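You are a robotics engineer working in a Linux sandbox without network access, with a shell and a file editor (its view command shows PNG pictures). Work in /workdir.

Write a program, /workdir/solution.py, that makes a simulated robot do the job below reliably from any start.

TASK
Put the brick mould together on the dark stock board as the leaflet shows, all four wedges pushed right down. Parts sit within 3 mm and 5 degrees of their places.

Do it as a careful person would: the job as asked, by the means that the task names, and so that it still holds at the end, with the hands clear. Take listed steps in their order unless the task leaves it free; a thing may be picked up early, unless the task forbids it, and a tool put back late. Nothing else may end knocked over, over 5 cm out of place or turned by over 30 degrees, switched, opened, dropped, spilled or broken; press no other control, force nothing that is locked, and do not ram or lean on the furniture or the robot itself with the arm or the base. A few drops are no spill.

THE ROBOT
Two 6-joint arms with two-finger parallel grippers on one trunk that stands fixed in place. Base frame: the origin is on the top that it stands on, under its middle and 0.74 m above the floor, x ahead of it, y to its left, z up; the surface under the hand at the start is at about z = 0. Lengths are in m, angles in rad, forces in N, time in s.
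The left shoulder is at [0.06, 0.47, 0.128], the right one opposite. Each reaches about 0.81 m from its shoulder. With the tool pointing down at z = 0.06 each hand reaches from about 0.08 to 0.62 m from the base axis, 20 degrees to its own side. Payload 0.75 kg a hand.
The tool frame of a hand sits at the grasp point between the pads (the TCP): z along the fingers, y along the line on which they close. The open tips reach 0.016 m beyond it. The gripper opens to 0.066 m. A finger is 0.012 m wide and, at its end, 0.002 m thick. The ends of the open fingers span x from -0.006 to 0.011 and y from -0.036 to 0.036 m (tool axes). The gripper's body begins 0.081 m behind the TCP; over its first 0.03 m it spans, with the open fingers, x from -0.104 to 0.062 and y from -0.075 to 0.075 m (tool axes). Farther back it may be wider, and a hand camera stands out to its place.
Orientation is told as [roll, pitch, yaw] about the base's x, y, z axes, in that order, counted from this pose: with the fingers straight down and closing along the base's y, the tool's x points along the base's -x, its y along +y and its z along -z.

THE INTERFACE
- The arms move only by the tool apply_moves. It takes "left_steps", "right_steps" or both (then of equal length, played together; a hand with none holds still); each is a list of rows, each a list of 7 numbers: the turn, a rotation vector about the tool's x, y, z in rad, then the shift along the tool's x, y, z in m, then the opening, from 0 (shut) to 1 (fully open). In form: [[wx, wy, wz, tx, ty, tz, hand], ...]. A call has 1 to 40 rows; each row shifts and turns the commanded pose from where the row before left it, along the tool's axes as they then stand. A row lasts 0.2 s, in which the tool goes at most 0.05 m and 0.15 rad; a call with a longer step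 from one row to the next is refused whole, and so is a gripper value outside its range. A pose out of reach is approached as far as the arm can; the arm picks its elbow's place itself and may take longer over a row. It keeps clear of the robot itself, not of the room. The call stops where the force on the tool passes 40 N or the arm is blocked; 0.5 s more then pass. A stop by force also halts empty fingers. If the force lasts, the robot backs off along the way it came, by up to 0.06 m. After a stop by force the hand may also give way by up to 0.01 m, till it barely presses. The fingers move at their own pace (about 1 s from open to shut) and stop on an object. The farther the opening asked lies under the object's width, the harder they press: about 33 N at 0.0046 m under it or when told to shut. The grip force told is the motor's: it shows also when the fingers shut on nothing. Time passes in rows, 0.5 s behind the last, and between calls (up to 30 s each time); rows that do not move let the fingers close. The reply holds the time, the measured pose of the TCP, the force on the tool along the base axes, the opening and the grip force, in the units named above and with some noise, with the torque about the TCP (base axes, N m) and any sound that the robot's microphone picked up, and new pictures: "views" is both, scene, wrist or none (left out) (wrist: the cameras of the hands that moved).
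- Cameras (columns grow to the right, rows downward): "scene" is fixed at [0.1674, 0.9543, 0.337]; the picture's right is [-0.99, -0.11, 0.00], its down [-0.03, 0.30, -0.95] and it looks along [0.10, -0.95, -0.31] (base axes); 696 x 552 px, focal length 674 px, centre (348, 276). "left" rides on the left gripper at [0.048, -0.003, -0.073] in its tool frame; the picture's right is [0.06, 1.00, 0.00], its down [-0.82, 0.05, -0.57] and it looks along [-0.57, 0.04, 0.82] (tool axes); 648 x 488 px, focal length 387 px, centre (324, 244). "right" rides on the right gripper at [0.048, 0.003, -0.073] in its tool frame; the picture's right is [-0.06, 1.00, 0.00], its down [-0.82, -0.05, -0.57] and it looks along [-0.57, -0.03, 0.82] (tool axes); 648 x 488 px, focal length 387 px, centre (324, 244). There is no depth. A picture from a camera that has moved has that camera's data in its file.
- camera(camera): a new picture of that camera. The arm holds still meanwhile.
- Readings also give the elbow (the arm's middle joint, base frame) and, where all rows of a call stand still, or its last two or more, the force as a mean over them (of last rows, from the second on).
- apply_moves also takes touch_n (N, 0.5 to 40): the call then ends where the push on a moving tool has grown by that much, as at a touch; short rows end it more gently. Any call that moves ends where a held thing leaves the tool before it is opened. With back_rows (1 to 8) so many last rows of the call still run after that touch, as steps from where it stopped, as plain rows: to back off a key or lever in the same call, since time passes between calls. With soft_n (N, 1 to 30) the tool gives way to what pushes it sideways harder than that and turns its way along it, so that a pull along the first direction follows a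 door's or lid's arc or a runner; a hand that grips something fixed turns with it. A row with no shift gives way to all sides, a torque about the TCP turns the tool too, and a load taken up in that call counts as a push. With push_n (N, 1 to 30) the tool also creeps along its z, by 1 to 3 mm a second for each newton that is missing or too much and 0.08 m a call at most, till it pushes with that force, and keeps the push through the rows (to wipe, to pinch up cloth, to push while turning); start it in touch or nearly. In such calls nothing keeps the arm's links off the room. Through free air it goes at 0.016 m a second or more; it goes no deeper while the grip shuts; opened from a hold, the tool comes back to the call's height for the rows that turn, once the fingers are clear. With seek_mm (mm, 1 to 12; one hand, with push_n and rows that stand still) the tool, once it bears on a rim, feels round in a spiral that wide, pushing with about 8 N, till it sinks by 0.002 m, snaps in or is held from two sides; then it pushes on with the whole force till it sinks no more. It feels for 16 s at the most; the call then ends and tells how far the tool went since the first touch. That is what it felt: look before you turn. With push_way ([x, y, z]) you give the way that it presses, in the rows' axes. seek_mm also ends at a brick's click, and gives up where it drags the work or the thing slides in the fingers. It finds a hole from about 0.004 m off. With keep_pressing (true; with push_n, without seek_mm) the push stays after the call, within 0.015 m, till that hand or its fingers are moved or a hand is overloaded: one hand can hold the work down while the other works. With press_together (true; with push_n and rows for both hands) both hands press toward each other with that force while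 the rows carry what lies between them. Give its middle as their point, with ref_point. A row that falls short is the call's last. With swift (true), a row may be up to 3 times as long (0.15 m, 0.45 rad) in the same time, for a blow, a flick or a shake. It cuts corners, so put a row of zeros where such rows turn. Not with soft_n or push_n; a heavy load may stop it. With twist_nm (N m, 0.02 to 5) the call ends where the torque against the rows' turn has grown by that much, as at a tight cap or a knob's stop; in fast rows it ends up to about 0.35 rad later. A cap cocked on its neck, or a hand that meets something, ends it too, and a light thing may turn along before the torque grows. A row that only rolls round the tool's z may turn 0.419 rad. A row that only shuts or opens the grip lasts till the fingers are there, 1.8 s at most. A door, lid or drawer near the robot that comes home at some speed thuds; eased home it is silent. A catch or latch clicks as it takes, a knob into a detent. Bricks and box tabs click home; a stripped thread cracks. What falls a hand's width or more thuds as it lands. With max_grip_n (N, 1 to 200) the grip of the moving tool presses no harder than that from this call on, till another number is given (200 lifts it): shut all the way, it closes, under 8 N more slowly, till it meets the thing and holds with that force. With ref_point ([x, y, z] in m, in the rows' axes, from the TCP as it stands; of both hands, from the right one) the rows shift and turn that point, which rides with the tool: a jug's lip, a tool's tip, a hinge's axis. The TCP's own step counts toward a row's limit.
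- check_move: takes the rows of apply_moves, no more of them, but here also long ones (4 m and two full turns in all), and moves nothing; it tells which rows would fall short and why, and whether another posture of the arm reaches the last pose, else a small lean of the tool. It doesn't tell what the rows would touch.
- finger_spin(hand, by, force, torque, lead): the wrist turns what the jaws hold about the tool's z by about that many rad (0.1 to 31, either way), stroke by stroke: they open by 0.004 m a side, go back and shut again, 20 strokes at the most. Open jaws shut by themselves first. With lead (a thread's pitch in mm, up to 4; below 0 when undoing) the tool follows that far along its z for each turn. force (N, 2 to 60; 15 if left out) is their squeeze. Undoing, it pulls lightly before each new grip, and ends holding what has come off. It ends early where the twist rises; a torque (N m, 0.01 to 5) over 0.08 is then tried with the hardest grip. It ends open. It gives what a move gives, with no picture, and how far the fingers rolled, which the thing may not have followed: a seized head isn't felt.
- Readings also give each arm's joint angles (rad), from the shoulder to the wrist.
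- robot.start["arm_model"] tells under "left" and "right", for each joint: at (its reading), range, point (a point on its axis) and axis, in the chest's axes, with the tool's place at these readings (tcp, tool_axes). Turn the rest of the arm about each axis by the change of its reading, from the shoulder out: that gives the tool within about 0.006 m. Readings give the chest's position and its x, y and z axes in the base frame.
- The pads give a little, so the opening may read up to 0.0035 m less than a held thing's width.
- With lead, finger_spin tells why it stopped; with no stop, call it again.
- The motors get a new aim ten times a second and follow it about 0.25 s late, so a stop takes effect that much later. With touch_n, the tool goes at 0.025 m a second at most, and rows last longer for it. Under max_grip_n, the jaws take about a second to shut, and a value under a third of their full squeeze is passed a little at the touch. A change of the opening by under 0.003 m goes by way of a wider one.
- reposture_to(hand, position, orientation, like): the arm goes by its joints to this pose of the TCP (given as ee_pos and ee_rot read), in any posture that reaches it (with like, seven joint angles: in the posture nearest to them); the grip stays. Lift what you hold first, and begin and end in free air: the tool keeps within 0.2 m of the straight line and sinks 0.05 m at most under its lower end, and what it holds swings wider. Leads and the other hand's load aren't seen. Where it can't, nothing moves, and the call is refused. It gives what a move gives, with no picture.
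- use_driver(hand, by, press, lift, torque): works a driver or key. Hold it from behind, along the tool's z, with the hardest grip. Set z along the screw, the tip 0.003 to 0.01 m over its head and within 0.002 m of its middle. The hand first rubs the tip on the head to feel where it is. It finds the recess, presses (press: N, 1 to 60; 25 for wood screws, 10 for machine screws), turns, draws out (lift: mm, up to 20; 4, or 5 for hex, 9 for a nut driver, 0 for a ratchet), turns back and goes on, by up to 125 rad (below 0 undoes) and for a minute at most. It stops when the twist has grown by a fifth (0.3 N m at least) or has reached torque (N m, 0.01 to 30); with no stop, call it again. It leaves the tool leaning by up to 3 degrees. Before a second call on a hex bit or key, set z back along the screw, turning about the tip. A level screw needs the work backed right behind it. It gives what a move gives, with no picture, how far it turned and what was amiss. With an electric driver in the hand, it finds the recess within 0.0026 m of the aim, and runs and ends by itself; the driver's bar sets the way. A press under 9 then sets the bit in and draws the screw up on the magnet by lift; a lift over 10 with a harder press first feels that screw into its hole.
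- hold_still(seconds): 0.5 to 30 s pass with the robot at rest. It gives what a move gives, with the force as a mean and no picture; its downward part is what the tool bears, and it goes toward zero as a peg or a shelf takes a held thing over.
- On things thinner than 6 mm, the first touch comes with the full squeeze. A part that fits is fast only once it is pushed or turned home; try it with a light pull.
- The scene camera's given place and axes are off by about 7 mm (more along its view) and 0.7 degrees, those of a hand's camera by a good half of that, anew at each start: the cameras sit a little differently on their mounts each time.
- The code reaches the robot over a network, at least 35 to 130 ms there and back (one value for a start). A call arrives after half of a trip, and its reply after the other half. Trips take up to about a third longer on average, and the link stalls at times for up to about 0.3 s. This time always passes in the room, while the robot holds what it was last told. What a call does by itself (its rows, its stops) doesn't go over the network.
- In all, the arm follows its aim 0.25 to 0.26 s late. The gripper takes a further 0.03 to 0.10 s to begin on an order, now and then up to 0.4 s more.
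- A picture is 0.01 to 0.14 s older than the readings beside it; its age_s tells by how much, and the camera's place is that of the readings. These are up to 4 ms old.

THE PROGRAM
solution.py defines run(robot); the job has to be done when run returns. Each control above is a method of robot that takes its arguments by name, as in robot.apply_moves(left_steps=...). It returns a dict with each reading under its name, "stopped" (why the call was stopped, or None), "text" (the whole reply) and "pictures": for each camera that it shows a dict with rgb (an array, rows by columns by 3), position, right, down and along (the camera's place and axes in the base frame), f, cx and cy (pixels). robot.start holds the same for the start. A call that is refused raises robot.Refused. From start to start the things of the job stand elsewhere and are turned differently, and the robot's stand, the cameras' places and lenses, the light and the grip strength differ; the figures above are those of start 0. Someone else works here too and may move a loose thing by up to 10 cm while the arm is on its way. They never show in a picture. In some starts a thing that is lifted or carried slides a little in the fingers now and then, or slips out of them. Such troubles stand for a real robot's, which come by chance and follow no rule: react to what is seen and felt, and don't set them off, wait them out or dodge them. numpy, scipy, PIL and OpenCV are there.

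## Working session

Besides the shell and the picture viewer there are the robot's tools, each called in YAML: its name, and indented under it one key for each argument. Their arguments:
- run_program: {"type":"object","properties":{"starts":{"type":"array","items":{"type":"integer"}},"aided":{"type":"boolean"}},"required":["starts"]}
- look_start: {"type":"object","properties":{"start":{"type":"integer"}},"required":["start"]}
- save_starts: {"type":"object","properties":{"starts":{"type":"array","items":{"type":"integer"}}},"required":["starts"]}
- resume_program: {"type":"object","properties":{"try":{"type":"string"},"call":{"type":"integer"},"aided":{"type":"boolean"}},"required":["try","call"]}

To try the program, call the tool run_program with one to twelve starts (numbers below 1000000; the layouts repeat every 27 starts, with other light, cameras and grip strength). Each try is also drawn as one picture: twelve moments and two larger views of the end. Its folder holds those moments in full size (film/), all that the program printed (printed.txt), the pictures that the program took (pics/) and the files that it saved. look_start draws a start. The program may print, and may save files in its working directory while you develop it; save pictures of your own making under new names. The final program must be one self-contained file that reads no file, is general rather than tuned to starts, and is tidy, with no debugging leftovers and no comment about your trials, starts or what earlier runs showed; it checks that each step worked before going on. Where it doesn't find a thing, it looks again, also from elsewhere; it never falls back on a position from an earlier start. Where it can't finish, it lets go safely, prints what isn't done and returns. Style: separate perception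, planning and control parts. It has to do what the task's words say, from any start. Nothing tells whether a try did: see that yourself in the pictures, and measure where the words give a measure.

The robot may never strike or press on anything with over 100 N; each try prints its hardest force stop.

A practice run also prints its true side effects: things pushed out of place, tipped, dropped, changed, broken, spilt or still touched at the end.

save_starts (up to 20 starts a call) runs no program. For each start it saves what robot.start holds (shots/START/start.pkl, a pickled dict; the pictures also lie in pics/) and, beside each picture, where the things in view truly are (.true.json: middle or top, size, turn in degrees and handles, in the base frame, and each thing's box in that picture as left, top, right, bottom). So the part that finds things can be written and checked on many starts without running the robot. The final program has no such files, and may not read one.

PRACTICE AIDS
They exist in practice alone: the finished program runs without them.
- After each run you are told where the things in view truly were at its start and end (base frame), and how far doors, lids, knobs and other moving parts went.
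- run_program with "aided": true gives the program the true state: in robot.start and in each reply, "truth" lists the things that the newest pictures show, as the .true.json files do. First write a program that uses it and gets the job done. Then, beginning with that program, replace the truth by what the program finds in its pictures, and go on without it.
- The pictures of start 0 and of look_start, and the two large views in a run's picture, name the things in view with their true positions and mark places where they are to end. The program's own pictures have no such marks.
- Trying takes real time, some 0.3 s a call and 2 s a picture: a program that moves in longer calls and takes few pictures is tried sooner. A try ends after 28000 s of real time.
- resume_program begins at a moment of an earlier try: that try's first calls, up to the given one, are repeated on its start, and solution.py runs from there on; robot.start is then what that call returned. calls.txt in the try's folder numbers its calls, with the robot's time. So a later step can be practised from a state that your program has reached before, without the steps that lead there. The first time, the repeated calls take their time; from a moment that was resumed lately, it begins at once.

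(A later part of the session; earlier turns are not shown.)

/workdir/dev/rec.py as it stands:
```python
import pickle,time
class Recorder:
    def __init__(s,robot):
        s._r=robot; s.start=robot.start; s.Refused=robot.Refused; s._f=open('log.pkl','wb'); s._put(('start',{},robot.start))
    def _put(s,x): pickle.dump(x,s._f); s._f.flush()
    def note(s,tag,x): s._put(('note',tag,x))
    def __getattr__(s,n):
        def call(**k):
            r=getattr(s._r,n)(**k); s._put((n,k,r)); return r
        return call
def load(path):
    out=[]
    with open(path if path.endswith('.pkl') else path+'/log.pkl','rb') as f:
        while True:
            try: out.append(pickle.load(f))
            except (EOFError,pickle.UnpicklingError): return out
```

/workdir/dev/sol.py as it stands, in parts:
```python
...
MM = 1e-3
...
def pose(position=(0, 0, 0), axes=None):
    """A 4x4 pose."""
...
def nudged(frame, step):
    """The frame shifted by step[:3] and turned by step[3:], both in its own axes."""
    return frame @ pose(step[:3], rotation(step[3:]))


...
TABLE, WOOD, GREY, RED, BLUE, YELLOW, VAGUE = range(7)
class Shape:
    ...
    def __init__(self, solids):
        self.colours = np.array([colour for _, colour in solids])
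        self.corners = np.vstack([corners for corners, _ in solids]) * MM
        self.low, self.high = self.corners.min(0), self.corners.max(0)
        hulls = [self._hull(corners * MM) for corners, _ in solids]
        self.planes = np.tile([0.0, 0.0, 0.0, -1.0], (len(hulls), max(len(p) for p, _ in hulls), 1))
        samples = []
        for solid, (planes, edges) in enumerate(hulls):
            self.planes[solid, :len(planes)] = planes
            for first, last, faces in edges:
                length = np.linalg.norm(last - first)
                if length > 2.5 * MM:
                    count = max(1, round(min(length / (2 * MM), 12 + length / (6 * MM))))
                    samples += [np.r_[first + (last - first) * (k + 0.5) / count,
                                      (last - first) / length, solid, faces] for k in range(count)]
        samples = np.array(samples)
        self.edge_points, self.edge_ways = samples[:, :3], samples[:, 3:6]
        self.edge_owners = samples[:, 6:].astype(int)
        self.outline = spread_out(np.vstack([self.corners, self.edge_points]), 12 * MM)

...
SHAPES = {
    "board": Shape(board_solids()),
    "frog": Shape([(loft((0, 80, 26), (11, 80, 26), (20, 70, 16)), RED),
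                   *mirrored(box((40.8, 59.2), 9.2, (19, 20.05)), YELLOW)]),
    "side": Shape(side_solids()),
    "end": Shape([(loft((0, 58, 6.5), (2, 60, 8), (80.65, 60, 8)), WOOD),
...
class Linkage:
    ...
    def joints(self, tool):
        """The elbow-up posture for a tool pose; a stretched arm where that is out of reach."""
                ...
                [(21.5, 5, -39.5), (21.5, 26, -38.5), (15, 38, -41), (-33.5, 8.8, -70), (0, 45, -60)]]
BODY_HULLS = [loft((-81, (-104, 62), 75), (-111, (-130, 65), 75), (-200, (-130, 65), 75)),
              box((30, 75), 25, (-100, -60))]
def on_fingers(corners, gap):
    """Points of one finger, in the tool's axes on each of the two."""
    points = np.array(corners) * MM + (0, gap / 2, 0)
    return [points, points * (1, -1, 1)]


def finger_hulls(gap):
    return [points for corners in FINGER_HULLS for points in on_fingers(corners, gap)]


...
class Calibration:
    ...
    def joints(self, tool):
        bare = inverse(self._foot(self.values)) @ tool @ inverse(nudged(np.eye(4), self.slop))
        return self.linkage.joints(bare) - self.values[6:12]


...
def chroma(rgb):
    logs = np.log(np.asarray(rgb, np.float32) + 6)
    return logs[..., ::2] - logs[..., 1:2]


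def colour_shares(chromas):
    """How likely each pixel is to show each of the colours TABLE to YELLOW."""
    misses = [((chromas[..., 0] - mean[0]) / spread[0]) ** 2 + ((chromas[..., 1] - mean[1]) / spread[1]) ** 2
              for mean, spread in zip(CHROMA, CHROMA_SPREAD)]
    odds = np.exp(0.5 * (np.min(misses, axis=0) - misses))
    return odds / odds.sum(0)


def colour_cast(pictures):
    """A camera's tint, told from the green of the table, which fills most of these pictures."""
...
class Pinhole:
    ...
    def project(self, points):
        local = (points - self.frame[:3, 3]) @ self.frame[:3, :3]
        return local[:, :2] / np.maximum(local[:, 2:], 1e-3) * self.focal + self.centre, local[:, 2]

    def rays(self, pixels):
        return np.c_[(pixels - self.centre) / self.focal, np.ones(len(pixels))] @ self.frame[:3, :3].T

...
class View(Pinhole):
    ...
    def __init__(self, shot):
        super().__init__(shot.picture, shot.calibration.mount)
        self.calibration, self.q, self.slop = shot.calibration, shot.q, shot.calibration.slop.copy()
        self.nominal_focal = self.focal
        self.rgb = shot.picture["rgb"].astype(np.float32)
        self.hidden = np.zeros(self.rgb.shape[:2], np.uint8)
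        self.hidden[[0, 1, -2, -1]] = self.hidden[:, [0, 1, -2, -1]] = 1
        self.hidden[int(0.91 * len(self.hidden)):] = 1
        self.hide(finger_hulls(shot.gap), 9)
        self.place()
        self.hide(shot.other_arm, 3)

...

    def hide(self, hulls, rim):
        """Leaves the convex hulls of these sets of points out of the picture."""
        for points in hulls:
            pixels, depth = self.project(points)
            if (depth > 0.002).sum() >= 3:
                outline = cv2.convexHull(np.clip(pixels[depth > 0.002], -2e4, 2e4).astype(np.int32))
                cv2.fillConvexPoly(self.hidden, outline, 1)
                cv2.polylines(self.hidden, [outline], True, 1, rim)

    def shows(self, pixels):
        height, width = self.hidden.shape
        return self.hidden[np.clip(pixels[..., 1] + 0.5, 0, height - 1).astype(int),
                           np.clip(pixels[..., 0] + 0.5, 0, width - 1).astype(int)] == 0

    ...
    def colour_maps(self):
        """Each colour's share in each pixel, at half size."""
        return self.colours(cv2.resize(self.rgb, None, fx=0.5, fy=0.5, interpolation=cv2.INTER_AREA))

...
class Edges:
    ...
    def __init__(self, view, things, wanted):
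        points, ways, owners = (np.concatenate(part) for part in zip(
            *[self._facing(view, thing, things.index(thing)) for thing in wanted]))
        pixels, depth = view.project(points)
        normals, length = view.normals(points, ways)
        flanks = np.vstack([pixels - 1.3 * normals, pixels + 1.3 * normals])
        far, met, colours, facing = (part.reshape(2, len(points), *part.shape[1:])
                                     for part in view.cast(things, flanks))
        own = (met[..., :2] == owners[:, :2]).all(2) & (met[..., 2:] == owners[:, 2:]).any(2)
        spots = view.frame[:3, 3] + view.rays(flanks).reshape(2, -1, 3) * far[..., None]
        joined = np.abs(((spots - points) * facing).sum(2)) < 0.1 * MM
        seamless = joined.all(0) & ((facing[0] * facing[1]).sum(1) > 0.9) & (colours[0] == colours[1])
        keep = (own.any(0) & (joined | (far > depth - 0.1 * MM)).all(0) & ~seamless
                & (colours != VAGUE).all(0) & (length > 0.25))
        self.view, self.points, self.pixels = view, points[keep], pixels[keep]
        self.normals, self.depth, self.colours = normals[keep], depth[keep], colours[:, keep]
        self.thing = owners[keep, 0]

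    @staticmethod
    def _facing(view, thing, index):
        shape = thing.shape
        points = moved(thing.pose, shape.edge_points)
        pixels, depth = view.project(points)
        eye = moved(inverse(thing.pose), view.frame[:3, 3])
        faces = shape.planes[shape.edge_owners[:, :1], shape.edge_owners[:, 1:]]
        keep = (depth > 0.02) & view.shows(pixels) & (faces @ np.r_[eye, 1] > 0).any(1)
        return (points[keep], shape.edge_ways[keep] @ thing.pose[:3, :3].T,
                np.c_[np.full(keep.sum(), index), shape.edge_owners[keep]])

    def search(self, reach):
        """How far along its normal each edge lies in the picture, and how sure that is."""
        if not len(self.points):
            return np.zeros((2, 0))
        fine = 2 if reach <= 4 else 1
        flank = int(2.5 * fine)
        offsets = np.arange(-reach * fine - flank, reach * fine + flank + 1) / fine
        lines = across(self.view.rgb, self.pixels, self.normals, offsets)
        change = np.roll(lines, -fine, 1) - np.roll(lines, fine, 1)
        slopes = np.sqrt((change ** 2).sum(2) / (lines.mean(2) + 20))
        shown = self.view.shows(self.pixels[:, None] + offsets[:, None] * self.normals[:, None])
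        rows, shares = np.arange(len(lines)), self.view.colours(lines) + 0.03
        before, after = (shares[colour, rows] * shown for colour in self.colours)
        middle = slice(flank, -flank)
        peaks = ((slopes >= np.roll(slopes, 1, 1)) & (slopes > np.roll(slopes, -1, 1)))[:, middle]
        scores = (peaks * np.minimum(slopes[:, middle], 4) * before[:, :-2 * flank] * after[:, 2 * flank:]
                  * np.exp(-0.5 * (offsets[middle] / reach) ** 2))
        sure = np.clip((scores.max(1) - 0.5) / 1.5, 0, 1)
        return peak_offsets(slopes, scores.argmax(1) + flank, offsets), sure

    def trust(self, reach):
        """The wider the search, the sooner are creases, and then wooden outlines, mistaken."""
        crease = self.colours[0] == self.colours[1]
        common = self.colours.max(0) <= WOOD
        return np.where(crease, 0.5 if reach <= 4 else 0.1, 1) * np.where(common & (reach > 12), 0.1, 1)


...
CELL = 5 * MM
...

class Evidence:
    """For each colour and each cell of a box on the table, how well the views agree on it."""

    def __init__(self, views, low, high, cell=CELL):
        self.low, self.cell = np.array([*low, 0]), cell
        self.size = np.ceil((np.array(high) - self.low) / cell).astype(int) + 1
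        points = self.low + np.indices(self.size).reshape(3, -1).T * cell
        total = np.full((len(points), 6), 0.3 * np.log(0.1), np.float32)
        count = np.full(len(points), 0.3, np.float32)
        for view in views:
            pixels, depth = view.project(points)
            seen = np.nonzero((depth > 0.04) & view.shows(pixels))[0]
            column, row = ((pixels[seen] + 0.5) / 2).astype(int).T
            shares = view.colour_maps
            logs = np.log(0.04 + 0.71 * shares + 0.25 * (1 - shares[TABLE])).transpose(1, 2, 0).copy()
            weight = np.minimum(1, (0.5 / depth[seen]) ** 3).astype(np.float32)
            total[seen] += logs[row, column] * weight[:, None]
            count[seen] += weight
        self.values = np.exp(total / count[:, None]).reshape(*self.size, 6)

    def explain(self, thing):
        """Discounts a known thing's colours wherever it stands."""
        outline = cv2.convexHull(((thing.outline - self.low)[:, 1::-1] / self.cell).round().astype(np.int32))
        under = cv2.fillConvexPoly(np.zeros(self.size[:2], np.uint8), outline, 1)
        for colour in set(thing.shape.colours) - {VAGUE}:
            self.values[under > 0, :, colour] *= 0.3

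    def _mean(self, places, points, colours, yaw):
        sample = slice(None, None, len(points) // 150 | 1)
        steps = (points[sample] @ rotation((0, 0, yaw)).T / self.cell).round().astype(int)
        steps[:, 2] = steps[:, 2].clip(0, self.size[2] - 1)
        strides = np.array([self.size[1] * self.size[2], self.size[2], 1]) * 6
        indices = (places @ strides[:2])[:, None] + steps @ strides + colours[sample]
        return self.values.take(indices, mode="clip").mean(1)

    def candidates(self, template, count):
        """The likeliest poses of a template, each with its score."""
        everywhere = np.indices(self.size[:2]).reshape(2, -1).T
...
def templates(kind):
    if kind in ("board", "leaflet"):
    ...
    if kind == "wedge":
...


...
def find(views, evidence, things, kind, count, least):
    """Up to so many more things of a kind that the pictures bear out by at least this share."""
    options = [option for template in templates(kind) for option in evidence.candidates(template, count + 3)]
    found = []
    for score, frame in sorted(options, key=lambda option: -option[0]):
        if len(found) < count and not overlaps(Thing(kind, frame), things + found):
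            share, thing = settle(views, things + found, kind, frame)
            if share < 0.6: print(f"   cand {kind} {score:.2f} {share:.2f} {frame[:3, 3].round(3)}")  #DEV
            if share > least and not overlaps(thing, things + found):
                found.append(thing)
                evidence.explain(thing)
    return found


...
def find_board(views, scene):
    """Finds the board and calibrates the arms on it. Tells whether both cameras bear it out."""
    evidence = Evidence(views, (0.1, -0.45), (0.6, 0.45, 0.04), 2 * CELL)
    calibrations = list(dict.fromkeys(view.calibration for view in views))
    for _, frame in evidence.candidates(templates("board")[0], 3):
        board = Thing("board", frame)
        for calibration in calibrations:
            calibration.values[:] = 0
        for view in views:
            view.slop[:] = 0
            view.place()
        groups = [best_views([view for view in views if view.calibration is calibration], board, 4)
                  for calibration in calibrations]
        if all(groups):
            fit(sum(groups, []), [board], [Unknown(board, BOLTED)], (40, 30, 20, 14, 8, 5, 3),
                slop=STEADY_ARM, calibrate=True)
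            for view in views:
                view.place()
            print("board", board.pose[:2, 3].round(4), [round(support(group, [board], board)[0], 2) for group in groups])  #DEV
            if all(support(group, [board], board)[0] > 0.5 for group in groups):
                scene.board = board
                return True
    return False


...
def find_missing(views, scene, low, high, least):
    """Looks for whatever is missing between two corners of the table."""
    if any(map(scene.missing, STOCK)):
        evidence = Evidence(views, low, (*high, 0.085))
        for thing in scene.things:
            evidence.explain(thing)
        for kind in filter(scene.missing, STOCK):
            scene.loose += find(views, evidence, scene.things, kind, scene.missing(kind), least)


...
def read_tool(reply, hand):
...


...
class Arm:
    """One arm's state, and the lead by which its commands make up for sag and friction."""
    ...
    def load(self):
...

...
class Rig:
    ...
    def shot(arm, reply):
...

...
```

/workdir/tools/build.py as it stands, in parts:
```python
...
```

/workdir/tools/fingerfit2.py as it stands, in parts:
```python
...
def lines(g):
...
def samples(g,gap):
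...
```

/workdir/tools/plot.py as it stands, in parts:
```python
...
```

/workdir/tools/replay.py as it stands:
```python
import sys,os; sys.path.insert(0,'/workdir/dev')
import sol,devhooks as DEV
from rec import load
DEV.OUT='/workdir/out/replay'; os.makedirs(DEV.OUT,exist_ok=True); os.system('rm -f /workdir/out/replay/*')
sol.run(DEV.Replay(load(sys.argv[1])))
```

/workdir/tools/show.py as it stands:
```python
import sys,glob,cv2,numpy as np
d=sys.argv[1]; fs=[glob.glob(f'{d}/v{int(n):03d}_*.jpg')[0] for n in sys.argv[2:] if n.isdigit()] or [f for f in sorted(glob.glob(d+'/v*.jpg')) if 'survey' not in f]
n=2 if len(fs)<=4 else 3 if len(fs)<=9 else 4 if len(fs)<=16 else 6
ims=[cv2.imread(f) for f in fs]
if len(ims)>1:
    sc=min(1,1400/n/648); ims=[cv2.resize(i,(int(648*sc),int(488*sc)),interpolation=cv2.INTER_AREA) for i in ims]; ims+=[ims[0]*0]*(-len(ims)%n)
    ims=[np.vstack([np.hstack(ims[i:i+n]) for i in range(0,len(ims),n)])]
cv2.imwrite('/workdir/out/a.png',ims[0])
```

run_program:
  starts: [1]
  aided: true

```text
start 1: the program ran to its end; ended at 108 s after 41 calls; force stops 0; side effects: mould side0 is still touched; picture: runs/013_start1/film.png
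truly, at the start (base frame, m): frog block middle [0.145, 0.086, 0.01], turned 84.0 degrees; mould side middle [0.37, 0.307, 0.041], turned 1.0 degrees; mould end middle [0.198, 0.353, 0.041], turned -89.0 degrees; steel yoke middle [0.09, 0.235, 0.022], turned 89.0 degrees; wedge middle [0.28, 0.403, 0.031], turned 56.0 degrees; wedge middle [0.351, 0.378, 0.031], turned 23.0 degrees; mould side middle [0.281, -0.171, 0.041], turned -179.0 degrees; mould end middle [0.25, -0.24, 0.041], turned -115.0 degrees; steel yoke middle [0.263, -0.361, 0.022], turned -71.0 degrees; wedge middle [0.492, -0.285, 0.031], turned -143.0 degrees; wedge middle [0.497, -0.237, 0.031], turned -168.0 degrees; wedge holder middle [0.41, 0.395, 0.024], turned -90.0 degrees; wedge holder middle [0.41, -0.255, 0.024], turned -90.0 degrees; leaflet middle [0.622, 0.012, 0.133], turned -86.0 degrees
truly, at the end (base frame, m): frog block middle [0.33, 0.07, 0.042], turned 90.0 degrees; mould side middle [0.368, 0.309, 0.14], turned 0.0 degrees; mould end middle [0.198, 0.353, 0.041], turned -89.0 degrees; steel yoke middle [0.09, 0.235, 0.022], turned 89.0 degrees; wedge middle [0.28, 0.403, 0.031], turned 56.0 degrees; wedge middle [0.351, 0.378, 0.031], turned 23.0 degrees; mould side middle [0.281, -0.171, 0.041], turned -179.0 degrees; mould end middle [0.25, -0.24, 0.041], turned -115.0 degrees; steel yoke middle [0.263, -0.361, 0.022], turned -71.0 degrees; wedge middle [0.492, -0.285, 0.031], turned -143.0 degrees; wedge holder middle [0.41, 0.395, 0.024], turned -90.0 degrees; wedge holder middle [0.41, -0.255, 0.024], turned -90.0 degrees; leaflet middle [0.622, 0.012, 0.133], turned -86.0 degrees
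board [0.332 0.071] [np.float64(0.81), np.float64(0.68)]
   cand end 0.40 0.03 [0.33  0.275 0.   ]
   cand end 0.38 0.01 [0.305 0.27  0.   ]
   cand end 0.37 0.04 [0.36  0.275 0.   ]
   cand end 0.35 0.04 [ 0.32 -0.13  0.  ]
   cand end 0.40 0.02 [0.32 0.27 0.  ]
   cand end 0.37 0.03 [0.35 0.27 0.  ]
   cand end 0.35 0.03 [0.295 0.27  0.   ]
   cand end 0.35 0.04 [ 0.315 -0.13   0.   ]
survey 30 call 8 cpu 22 {'end': 1} leaflet [array([0.626, 0.013])] board [0.331 0.07 ]
   side(0.283,-0.170,0.041) side(0.372,0.308,0.041) end(0.199,0.353,0.041) holder(0.412,0.395,0.024) holder(0.412,-0.255,0.024) yoke(0.265,-0.361,0.021) yoke(0.091,0.236,0.021) frog(0.146,0.085,0.010) wedge(0.494,-0.285,0.031) wedge(0.282,0.404,0.031) wedge(0.353,0.379,0.031) wedge(0.499,-0.237,0.031)
frog left ('frog', 0) lean 0 cost 0.8 t 30 call 8 cpu 24
   sight #10 0.93 moved [ 0.2 -0.2  0.  -0.  -0.  -1.4] slop [ 0.8  0.2  0.5  0.4 -0.7  0.9]
   sight #12 0.96 moved [ 0.2 -0.   0.   0.   0.2 -0.2] slop [ 0.8  0.6  0.4 -0.1  1.9  1.6]
   grasp miss [-1.1 -0.5  0.2 -3.3 -0.5 -2.6]
   gap 0.0515
   held #18 0.95 moved [-0.3 -0.   0.2  3.2  9.1  2.2] slop [ 0.9  0.7 -0.4  4.4  0.4  2.5] grip [ 0.3 -0.  -0.6  1.3  7.6  3.1]
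   held #20 0.94 moved [-0.6  0.6  1.3 -6.1 -6.8  2.8] slop [ 0.1  0.  -1.2 -1.9  3.8  0. ] grip [-0.2  0.   0.4 -0.2 -3.4  0.3]
   held #22 0.95 moved [ 0.3  0.  -0.1  1.3  0.5  0.7] slop [ 0.3  0.  -1.1 -1.5  2.5 -0.6] grip [-0.   0.   0.  -0.9 -0.8  0.1]
   align 0 13 miss 0.6 dz 1.5
   align 0 10 miss 2.3 dz -3.3
   align 0 7 miss 1.3 dz 0.8
   align 0 4 miss 0.5 dz -1.6
   lower -3 at 0.9 miss 1.0 [-0.1 -1.2  7.8]
   placed #31 0.94 moved [-0.1 -0.3  1.5 -4.  -0.5 -0.8] slop [ 0.1 -0.2 -1.1  0.4  2.3  0.3]
side left ('side', 0) lean 0 cost 0.8 t 88 call 31 cpu 26
   sight #33 0.81 moved [-0.   0.4  0.  -0.   0.1 -2.4] slop [-0.5 -0.1 -0.7  1.1  1.3  0.7]
   sight #35 0.58 moved [ 0.3  0.1  0.  -0.  -0.   1.2] slop [-0.2 -0.2 -0.8 -0.7 -1.   0.5]
   grasp miss [-0.5  0.5 -0.6  4.5 -1.5  1.9]
   gap 0.0177
   held #41 0.28 moved [-0.8  0.9 -0.9  1.9 11.6  0.6] slop [-0.3 -1.  -0.7 -0.6 -0.8 -0.8] grip [-0.  -0.  -0.8 -1.8 11.9 -0.7]
Not done: the part in the hand is not to be seen
```

```bash
cd /workdir; python3 tools/show.py runs/013_start1 12 22 31 33 35 41
```

```text
(no output)
```

View /workdir/out/a.png

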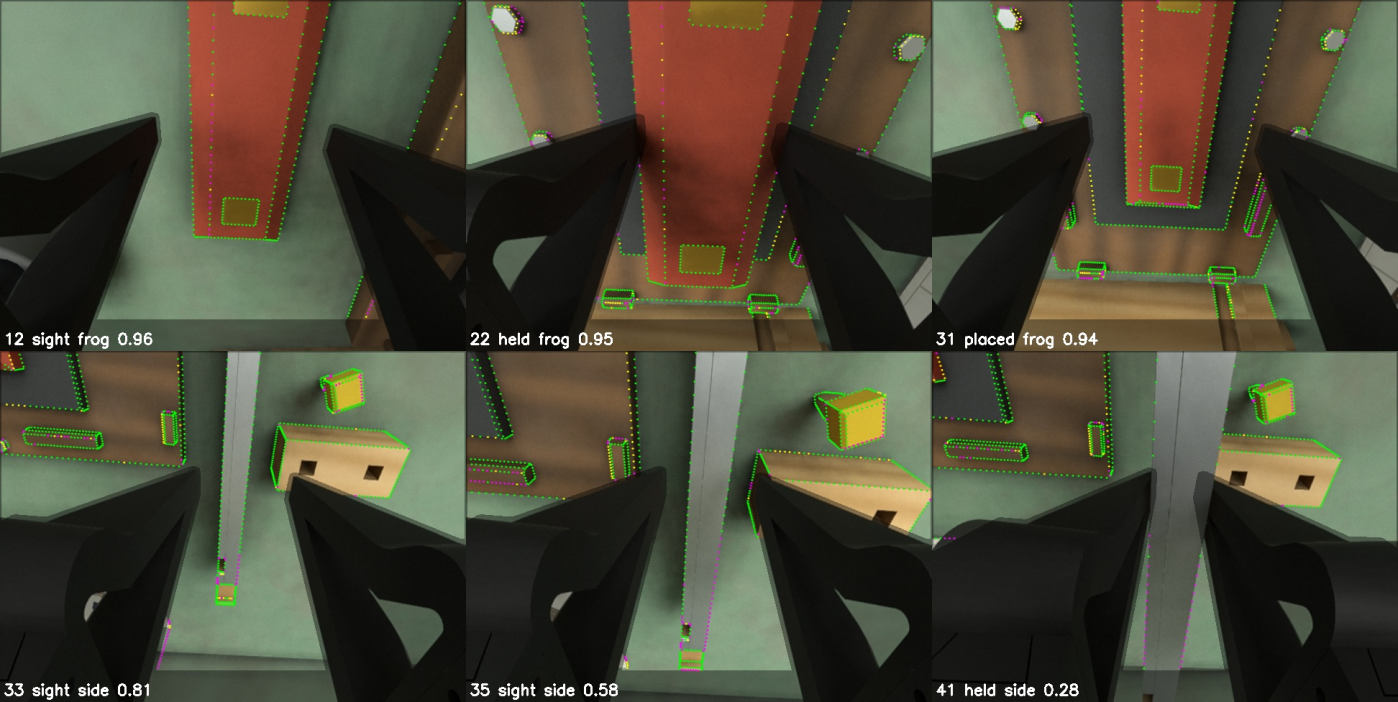

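```bash
cd /workdir; export OMP_NUM_THREADS=1 OPENBLAS_NUM_THREADS=1; python3 - <<'EOF'
def sub(path,*pairs):
    s=open(path).read()
    for a,b in zip(pairs[::2],pairs[1::2]):
        assert a in s,(path,a); s=s.replace(a,b)
    open(path,'w').write(s)
def cut(path,a,b,new):
    s=open(path).read(); i=s.index(a); j=s.index(b,i) if b else len(s); open(path,'w').write(s[:i]+new+s[j:])
import inspect
open('tools/ed.py','w').write('''def sub(path,*pairs):
    path='/workdir/src/'+path
    import glob; path=glob.glob(path+'*')[0]; s=open(path).read()
    for a,b in zip(pairs[::2],pairs[1::2]):
        assert a in s,(path,a); s=s.replace(a,b)
    open(path,'w').write(s)
def cut(path,a,b,new):
    import glob; path=glob.glob('/workdir/src/'+path+'*')[0]
    s=open(path).read(); i=s.index(a); j=s.index(b,i) if b else len(s); open(path,'w').write(s[:i]+new+s[j:])
''')
EOF
cd tools; python3 - <<'EOF'
from ed import *
cut('m3d','class Evidence:','    def _mean(','''class Evidence:
    """For each colour and each cell of a box on the table, how well the views agree on it."""

    def __init__(self, views, low, high, cell=CELL):
        self.low, self.cell, self.values = np.array([*low, 0]), cell, None
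        self.size = np.ceil((np.array(high) - self.low) / cell).astype(int) + 1
        points = self.low + np.indices(self.size).reshape(3, -1).T * cell
        self.sightings = {}
        for view in views:
            pixels, depth = view.project(points)
            seen = (depth > 0.04) & view.shows(pixels)
            column, row = ((pixels + 0.5) / 2 * seen[:, None]).astype(np.int32).T
            weights = seen * (0.5 / np.maximum(depth, 0.5)) ** 3
            self.sightings[view] = (row * view.colour_maps.shape[2] + column, weights.astype(np.float32)[:, None])

    def weigh(self, things):
        """Works out the values, leaving aside the colours that these known things account for."""
        total, count = np.float32(0.3 * np.log(0.1)), np.float32(0.3)
        for view, (pixels, weights) in self.sightings.items():
            shares = view.colour_maps.copy()
            for thing in things:
                outline = view.outline(thing.corners)
                for colour in set(thing.shape.colours) - {VAGUE} if len(outline) else ():
                    cv2.fillConvexPoly(shares[colour], outline // 2, 0)
            logs = np.log(0.04 + 0.71 * shares + 0.25 * (1 - shares[TABLE])).reshape(6, -1).T.copy()
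            total, count = total + logs.take(pixels, axis=0) * weights, count + weights
        self.values = np.exp(total / count)
        return self

''')
sub('m3d','''    options = [option for template''','''    evidence.weigh(things)
    options = [option for template''','''                evidence.explain(thing)\n''','')
sub('m3e','''        for thing in scene.things:
            evidence.explain(thing)
''','','evidence.candidates(templates("board")[0], 3)','evidence.weigh([]).candidates(templates("board")[0], 3)')
cut('m3b','    def hide(self','    def shows(','''    def outline(self, points):
        """The convex outline of the points in the picture; empty if they are behind the camera."""
        pixels, depth = self.project(points)
        pixels = np.clip(pixels[depth > 0.002], -2e4, 2e4).astype(np.int32)
        return cv2.convexHull(pixels) if len(pixels) >= 3 else ()

    def hide(self, hulls, rim):
        for outline in filter(len, map(self.outline, hulls)):
            cv2.fillConvexPoly(self.hidden, outline, 1)
            cv2.polylines(self.hidden, [outline], True, 1, rim)

''')
sub('m3b','self.hide(finger_hulls(shot.gap), 9)','self.hide(finger_hulls(shot.gap) + on_fingers(FINGER_CARRIAGE, shot.gap), 9)',
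'''        slopes = np.sqrt((change ** 2).sum(2) / (lines.mean(2) + 20))
''','''        tint = change - change.mean(2, keepdims=True)
        slopes = np.sqrt((change ** 2 + 6 * tint ** 2).sum(2) / (lines.mean(2) + 20))
''',
'''        self.thing = owners[keep, 0]
''','''        self.thing = owners[keep, 0]
        self.lengths = np.clip((length * steps * view.focal / depth)[keep] / 4, 0.3, 3)
''','points, ways, owners = (','points, ways, steps, owners = (',
'''shape.edge_ways[keep] @ thing.pose[:3, :3].T,
''','''shape.edge_ways[keep] @ thing.pose[:3, :3].T, shape.edge_steps[keep],
''','''        return np.where(crease, 0.5 if reach <= 4 else 0.1, 1) * np.where(common & (reach > 12), 0.1, 1)''',
'''        return (self.lengths * np.where(crease, 0.5 if reach <= 4 else 0.1, 1)
                * np.where(common & (reach > 12), 0.1, 1))''')
sub('m1a','''(last - first) / length, solid, faces] for k in range(count)]''','''(last - first) / length, length / count, solid, faces]
                                for k in range(count)]''','''        self.edge_owners = samples[:, 6:].astype(int)''','''        self.edge_steps, self.edge_owners = samples[:, 6], samples[:, 7:].astype(int)''','12 + length / (6 * MM)','10 + length / (4 * MM)')
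sub('m2b','BODY_HULLS = [','FINGER_CARRIAGE = [(28, 19, -38.5), (28, 80, -38.5), (-33, 19, -70), (-33, 80, -70)]\nBODY_HULLS = [')
EOF
cd ..; python3 tools/build.py dev; python3 tools/replay.py runs/013_start1 | grep -v align; python3 - <<'EOF'
import sys; sys.path.insert(0,'/workdir/dev')
from sol import *
from rec import load
np.set_printoptions(precision=1,suppress=True,linewidth=200)
L=load('runs/013_start1'); a=Arm('left',L[0][2]); aim=a.aim; q0=a.q; qa0=q0
for i,(n,k,r) in enumerate(L[1:],1):
    if 'left_steps' not in k: continue
    for row in k['left_steps']: aim=nudged(aim,np.r_[row[3:6],row[:3]])
    q=a.linkage.joints(read_tool(r,'left')); qa=a.linkage.joints(aim)
    if 9<=i<=39: print(i,len(k['left_steps']),'daim',(qa-qa0)*1e3,'dq',(q-q0)*1e3,'lead',(qa-q)*1e3)
    q0,qa0=q,qa
EOF
```

```text
1486 lines
board [0.332 0.07 ] [np.float64(0.86), np.float64(0.74)]
survey 30 call 8 cpu 27 {} leaflet [array([0.626, 0.012])] board [0.331 0.07 ]
   side(0.282,-0.170,0.041) side(0.372,0.308,0.041) end(0.199,0.353,0.041) end(0.251,-0.239,0.041) holder(0.411,0.395,0.024) holder(0.412,-0.255,0.024) yoke(0.265,-0.361,0.021) yoke(0.091,0.236,0.021) frog(0.146,0.085,0.010) wedge(0.494,-0.285,0.031) wedge(0.282,0.404,0.031) wedge(0.353,0.379,0.031) wedge(0.499,-0.237,0.031)
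frog left ('frog', 0) lean 0 cost 0.8 t 30 call 8 cpu 29
   sight #10 0.96 moved [ 0.3 -0.1  0.  -0.   0.  -3.3] slop [ 1.3  0.3  0.4  0.2 -0.9  1.3]
   sight #12 0.97 moved [ 0.   0.1 -0.  -0.1  0.4  0.7] slop [1.4 0.7 0.1 0.8 2.5 1.1]
   grasp miss [-1.1 -0.5  0.3 -3.7 -1.2 -2.4]
   gap 0.0515
   held #18 0.95 moved [-0.4 -0.3  0.6  5.3  8.8  1.6] slop [ 1.4  1.1 -1.   8.   0.1  2.5] grip [ 0.3 -0.  -0.5  1.9  6.4  3. ]
   held #20 0.95 moved [ -0.6   0.7   0.7 -13.9  -7.    3.8] slop [ 0.6  0.2 -1.4 -1.4  3.8 -0.6] grip [-0.1  0.   0.4  4.5 -3.4  0.9]
   held #22 0.96 moved [ 0.3  0.  -0.1  1.8  1.9  0.1] slop [ 0.8  0.2 -1.3 -0.8  1.9 -0.7] grip [-0.   0.   0.1 -1.2 -0.  -0. ]
   lower -3 at 0.8 miss 1.0 [-0.1 -1.2  7.8]
   placed #31 0.97 moved [-0.1 -0.2  1.8 -8.2 -2.9 -0.2] slop [ 0.4 -0.2 -1.3 -0.5  2.2 -0.4]
side left ('side', 0) lean 0 cost 0.8 t 88 call 31 cpu 31
   sight #33 0.89 moved [-0.1  0.5  0.  -0.   0.1 -2.4] slop [-0.1  0.2 -0.6  1.6 -1.3  0. ]
   sight #35 0.68 moved [ 0.5  0.3  0.  -0.  -0.   1.9] slop [-0.1 -0.1 -0.9 -1.8 -1.1 -0.5]
   grasp miss [-0.3  0.6 -0.8  6.8 -0.9  1.7]
   gap 0.0177
   held #41 0.41 moved [-0.7  0.8 -1.2  1.8 12.9  0. ] slop [ 0.1 -0.7 -0.8 -0.4 -2.9 -1.2] grip [-0.   0.  -1.1 -0.4 11.1 -0.7]
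9 22 daim [-1368.8   628.2   -19.4     6.4  -608.8   359.1] dq [-1379.8   601.2   -10.7    31.   -611.4   352.6] lead [ -3.2  15.1  -4.6 -11.8   2.6   5.3]
10 1 daim [0. 0. 0. 0. 0. 0.] dq [-0.6  1.3 -0.8  0.7  1.3  1.3] lead [ -2.7  13.8  -3.8 -12.5   1.3   4.1]
11 8 daim [  13.8  104.8  136.   -20.5 -214.1    5.7] dq [   5.6  107.5  129.6  -21.2 -211.1   -0.6] lead [  5.6  11.1   2.5 -11.8  -1.8  10.4]
12 1 daim [0. 0. 0. 0. 0. 0.] dq [ 1.   0.8  0.4 -2.1 -0.4  2. ] lead [ 4.6 10.3  2.2 -9.7 -1.3  8.3]
13 5 daim [  5.7  36.   27.4  -4.8 -73.7   5.5] dq [  7.2  38.8  20.5  -2.9 -66.8   8.2] lead [  3.2   7.6   9.1 -11.6  -8.2   5.6]
14 3 daim [ -4.8   8.   10.9  -0.5 -23.2  -7.8] dq [ -3.    9.4   8.6   4.1 -23.4 -14.5] lead [  1.3   6.2  11.3 -16.2  -8.   12.3]
15 3 daim [  5.6   6.    6.7  -3.9 -12.7  13.8] dq [  5.6   3.6   9.5  -8.4 -11.7  19.3] lead [  1.3   8.6   8.5 -11.7  -9.    6.7]
16 3 daim [0. 0. 0. 0. 0. 0.] dq [-0.3  0.1  4.7  2.3 -5.5 -0.7] lead [  1.6   8.5   3.7 -14.   -3.5   7.4]
17 11 daim [   1.1 -179.9 -170.8    3.5  317.    -5.2] dq [   2.4 -142.9 -150.9    0.7  308.2    2.4] lead [  0.3 -28.6 -16.1 -11.2   5.3  -0.2]
18 1 daim [0. 0. 0. 0. 0. 0.] dq [-2.2 -1.3 -2.8 -0.8  2.2 -0.9] lead [  2.4 -27.3 -13.3 -10.4   3.1   0.7]
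19 13 daim [ 369.4  333.9 -384.6    8.9   65.5  267.2] dq [ 365.7  301.8 -392.4    4.2   70.3  264.1] lead [ 6.1  4.9 -5.5 -5.7 -1.7  3.8]
20 1 daim [0. 0. 0. 0. 0. 0.] dq [ 0.2  0.6 -1.3 -0.   0.7  0.2] lead [ 5.9  4.3 -4.2 -5.7 -2.4  3.6]
21 3 daim [  9.9  18.3  47.7  -5.8 -50.6   9.4] dq [  9.1  16.   35.2  -4.6 -45.5   7. ] lead [ 6.7  6.6  8.3 -6.9 -7.5  6. ]
22 1 daim [0. 0. 0. 0. 0. 0.] dq [ 0.2 -0.2  1.7  0.  -1.5  0.2] lead [ 6.5  6.8  6.6 -6.9 -6.   5.8]
23 3 daim [  0.5   7.9   8.    3.2 -11.9   1. ] dq [  1.3   5.4   7.7   0.  -13.    1.2] lead [ 5.7  9.3  7.  -3.7 -4.9  5.6]
24 3 daim [-4.5  5.9  4.7  1.8 -6.5 -0.1] dq [ 2.1  9.2 12.   0.4 -9.1  6.9] lead [-0.9  6.  -0.4 -2.3 -2.4 -1.4]
25 3 daim [ -2.2   1.4 -13.1   1.5  -6.  -10.5] dq [ -2.7   3.3  -9.8   1.   -0.5 -12. ] lead [-0.4  4.1 -3.7 -1.8 -8.   0.1]
26 3 daim [ -0.1   1.5  22.4   0.7 -11.9   9. ] dq [  0.1  -1.4  21.2  -0.8 -24.3   7.2] lead [-0.6  7.  -2.5 -0.4  4.4  1.9]
27 6 daim [  0.4  20.6  24.3  -0.4 -45.6   1.1] dq [ -0.7  15.5  18.1   1.6 -38.4  -1.4] lead [ 0.5 12.   3.6 -2.4 -2.8  4.4]
28 3 daim [-1.1 -5.6 -4.2  1.7  5.  -2.1] dq [ 0.3  0.2 -0.8 -0.4  3.4  0.5] lead [-0.8  6.2  0.2 -0.2 -1.2  1.9]
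29 3 daim [0. 0. 0. 0. 0. 0.] dq [ 0.2  0.9  0.6  6.8  3.7 -2.1] lead [-1.1  5.3 -0.4 -7.  -4.9  4. ]
30 8 daim [   0.8  -91.7 -142.2    6.2  208.9   -0.9] dq [  -0.1  -50.2 -136.3    1.5  201.1   -0. ] lead [ -0.1 -36.2  -6.4  -2.3   2.9   3.1]
31 1 daim [0. 0. 0. 0. 0. 0.] dq [-0.2 -1.6  0.9  0.4 -2.1 -0.3] lead [  0.1 -34.7  -7.2  -2.7   5.    3.4]
32 20 daim [  505.2  -478.6   485.7    -7.6     0.  -1089.1] dq [  507.8  -491.8   472.7   -13.4     2.6 -1074. ] lead [ -2.5 -21.5   5.8   3.1   2.3 -11.7]
33 1 daim [0. 0. 0. 0. 0. 0.] dq [ 0.4 -0.6  0.7 -0.  -0.1  0.4] lead [ -2.8 -20.9   5.1   3.1   2.4 -12.1]
34 7 daim [ -11.6   88.2  160.3    5.9 -223.4   -7.6] dq [ -11.6   48.8  166.9    3.4 -224.2  -15.1] lead [-2.9 18.5 -1.5  5.5  3.3 -4.7]
35 1 daim [0. 0. 0. 0. 0. 0.] dq [ 0.2 -0.1  2.3  0.  -2.2  0.2] lead [-3.1 18.6 -3.8  5.5  5.5 -4.9]
36 7 daim [  7.1  51.6  46.5  -1.  -86.4  11. ] dq [  1.6  55.6  36.3   2.4 -77.6   2.1] lead [ 2.5 14.6  6.4  2.1 -3.3  4. ]
37 3 daim [ -0.1   8.8  15.3   0.5 -24.1  -0.5] dq [  1.9  14.2  14.5   0.1 -28.7   1.7] lead [0.5 9.2 7.3 2.5 1.3 1.8]
38 3 daim [ -5.2   1.9   8.1   0.1 -10.   -6.3] dq [-3.8  3.5  7.5  0.6 -7.4 -4.1] lead [-1.   7.7  7.9  1.9 -1.3 -0.3]
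39 3 daim [0. 0. 0. 0. 0. 0.] dq [-0.8  1.4  0.5  1.1  0.8  0.7] lead [-0.2  6.3  7.4  0.9 -2.1 -1. ]log ends
```

```bash
cd /workdir; export OMP_NUM_THREADS=1 OPENBLAS_NUM_THREADS=1; python3 - <<'EOF'
import sys; sys.path.insert(0,'/workdir/dev')
from sol import *
from rec import load
np.set_printoptions(precision=2,suppress=True,linewidth=200)
L=load('runs/013_start1'); p=L[41][2]['pictures']['left']['rgb']
cast=colour_cast([L[i][2]['pictures']['left'] for i in range(1,8)]); print(cast)
for v in (60,400):
    row=p[v-2:v+3].mean(0); 
    for u in ((296,306,312,316,320,324,330,350,420,432,436,440,450) if v==60 else (280,292,296,300,304,308,330,350,354,358,362,366,380)): print(v,u,row[u],chroma(row[u])-cast,colour_shares(chroma(row[u:u+1])-cast)[:3,0])
a=cv2.imread('out/replay/v041_held.jpg'); sh=colour_shares(chroma(cv2.blur(p,(3,3)))-cast)
cv2.imwrite('out/a.png',np.hstack([a,(sh[[GREY,TABLE,WOOD]].transpose(1,2,0)*255).astype(np.uint8)]))
EOF
```

```text
[0.08 0.03]
60 296 [ 87.4 103.6  82.4] [-0.24 -0.25] [1. 0. 0.]
60 306 [ 91.4 106.4  85.8] [-0.22 -0.23] [1. 0. 0.]
60 312 [125.  129.8 126. ] [-0.12 -0.06] [0.23 0.   0.75]
60 316 [123.6 128.2 123.8] [-0.11 -0.06] [0.25 0.   0.73]
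60 320 [122.8 126.6 122.6] [-0.11 -0.06] [0.21 0.   0.78]
60 324 [123.6 127.8 123.8] [-0.11 -0.06] [0.22 0.   0.76]
60 330 [125.6 130.4 125.4] [-0.11 -0.07] [0.27 0.   0.71]
60 350 [126.6 130.4 126. ] [-0.11 -0.06] [0.21 0.   0.77]
60 420 [73.8 84.8 67. ] [-0.21 -0.25] [1. 0. 0.]
60 432 [53.6 61.2 45.6] [-0.2  -0.29] [1. 0. 0.]
60 436 [37.2 42.8 29.2] [-0.2  -0.36] [1. 0. 0.]
60 440 [31.4 33.2 22.6] [-0.13 -0.35] [0.99 0.   0.01]
60 450 [73.8 61.6 15.4] [ 0.09 -1.18] [0. 0. 0.]
400 280 [114.4 133.  109.2] [-0.22 -0.22] [0.99 0.   0.  ]
400 292 [115.8 135.  110. ] [-0.23 -0.23] [1. 0. 0.]
400 296 [ 95.6 106.8  90.2] [-0.18 -0.19] [0.98 0.   0.02]
400 300 [ 93.8 100.8  88. ] [-0.15 -0.16] [0.88 0.   0.11]
400 304 [ 93.8 100.4  87.2] [-0.14 -0.16] [0.88 0.   0.11]
400 308 [92.4 99.2 86.2] [-0.15 -0.16] [0.89 0.   0.11]
400 330 [ 94.  101.6  87.8] [-0.15 -0.17] [0.92 0.   0.08]
400 350 [90.2 99.  84. ] [-0.17 -0.18] [0.96 0.   0.04]
400 354 [121.4 146.6 118.2] [-0.26 -0.24] [1. 0. 0.]
400 358 [122.6 146.4 119.2] [-0.25 -0.23] [1. 0. 0.]
400 362 [120.  145.2 117.8] [-0.26 -0.23] [1. 0. 0.]
400 366 [120. 145. 117.] [-0.26 -0.24] [1. 0. 0.]
400 380 [119.  146.4 118. ] [-0.28 -0.24] [1. 0. 0.]
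```

View /workdir/out/a.png

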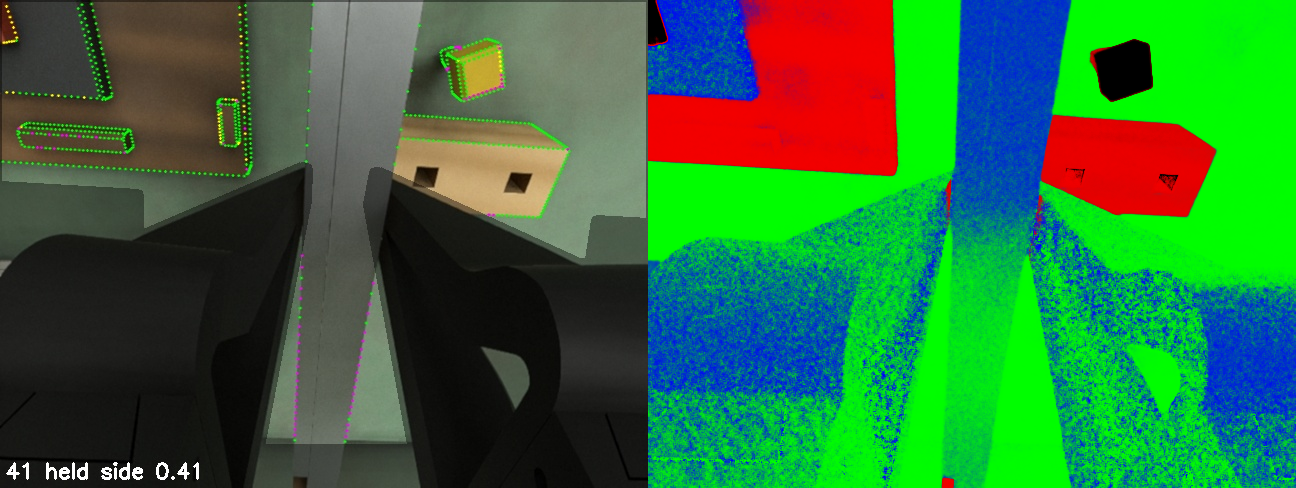

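```bash
cd /workdir/tools; export OMP_NUM_THREADS=1 OPENBLAS_NUM_THREADS=1; python3 - <<'EOF'
from off import *
rng=np.random.default_rng(0); D={}
for S in (0,2,10,14,16,20,24,7,21,5,3,9):
    cal,views,things=pickle.load(open(f'/workdir/out/stage2_{S}.pkl','rb'))
    for t in things: t.shape=SHAPES[t.kind]
    for v in views:
        uv=rng.uniform([3,3],[644,440],(6000,2)).round(); uv=uv[v.shows(uv)]
        d,own,col,n=v.cast(things,uv); ok=np.ones(len(uv),bool)
        for o in ((2,2),(-2,2),(2,-2),(-2,-2)): r=v.cast(things,uv+o); ok&=(r[2]==col)&(r[1][:,0]==own[:,0])
        P=v.frame[:3,3]+v.rays(uv)*d[:,None]; ok&=(P[:,0]>.18)&(P[:,0]<.6)&(np.abs(P[:,1])<.55)
        c=chroma(cv2.blur(v.rgb,(1,3))[uv[:,1].astype(int),uv[:,0].astype(int)])-v.calibration.colour_cast
        for k in np.nonzero(ok)[0]: D.setdefault((int(col[k]),things[own[k,0]].kind if own[k,0]>=0 else 'table'),[]).append(c[k])
ims=[]
for key in sorted(D):
    a=np.array(D[key]); print(key,len(a),np.percentile(a,[3,16,50,84,97],axis=0).T.round(2).tolist())
EOF
```

```text
(0, 'table') 195491 [[-0.28, -0.26, -0.24, -0.2, -0.17], [-0.26, -0.24, -0.22, -0.21, -0.2]]
(1, 'board') 41108 [[0.09, 0.12, 0.15, 0.18, 0.21], [-0.42, -0.37, -0.32, -0.27, -0.22]]
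(1, 'end') 4804 [[-0.01, 0.04, 0.11, 0.17, 0.22], [-0.63, -0.57, -0.5, -0.45, -0.38]]
(1, 'holder') 8962 [[0.04, 0.09, 0.11, 0.13, 0.19], [-0.59, -0.48, -0.42, -0.38, -0.34]]
(1, 'side') 22265 [[0.08, 0.11, 0.14, 0.17, 0.21], [-0.66, -0.58, -0.5, -0.45, -0.41]]
(1, 'wedge') 146 [[0.0, 0.07, 0.11, 0.14, 0.17], [-0.62, -0.56, -0.47, -0.43, -0.37]]
(2, 'board') 25135 [[-0.13, -0.12, -0.11, -0.09, -0.08], [-0.09, -0.08, -0.06, -0.05, -0.04]]
(2, 'end') 1831 [[-0.14, -0.11, -0.1, -0.09, -0.07], [-0.11, -0.08, -0.06, -0.03, -0.01]]
(2, 'leaflet') 11857 [[-0.12, -0.09, -0.07, -0.01, 0.12], [-0.31, -0.21, -0.12, -0.1, -0.06]]
(2, 'side') 6768 [[-0.12, -0.11, -0.1, -0.09, -0.08], [-0.12, -0.11, -0.08, -0.05, -0.03]]
(3, 'frog') 1979 [[0.55, 0.6, 0.67, 0.72, 0.76], [-0.4, -0.36, -0.31, -0.27, -0.24]]
(4, 'yoke') 4194 [[-0.58, -0.5, -0.46, -0.42, -0.38], [0.21, 0.27, 0.31, 0.33, 0.37]]
(5, 'frog') 75 [[-0.11, -0.07, 0.13, 0.17, 0.18], [-1.07, -1.05, -0.96, -0.22, -0.05]]
(5, 'wedge') 1054 [[0.02, 0.06, 0.08, 0.1, 0.15], [-1.7, -1.46, -1.3, -1.08, -0.97]]
(6, 'board') 10 [[-0.11, -0.11, -0.1, -0.09, -0.09], [-0.09, -0.08, -0.06, -0.06, -0.05]]
```

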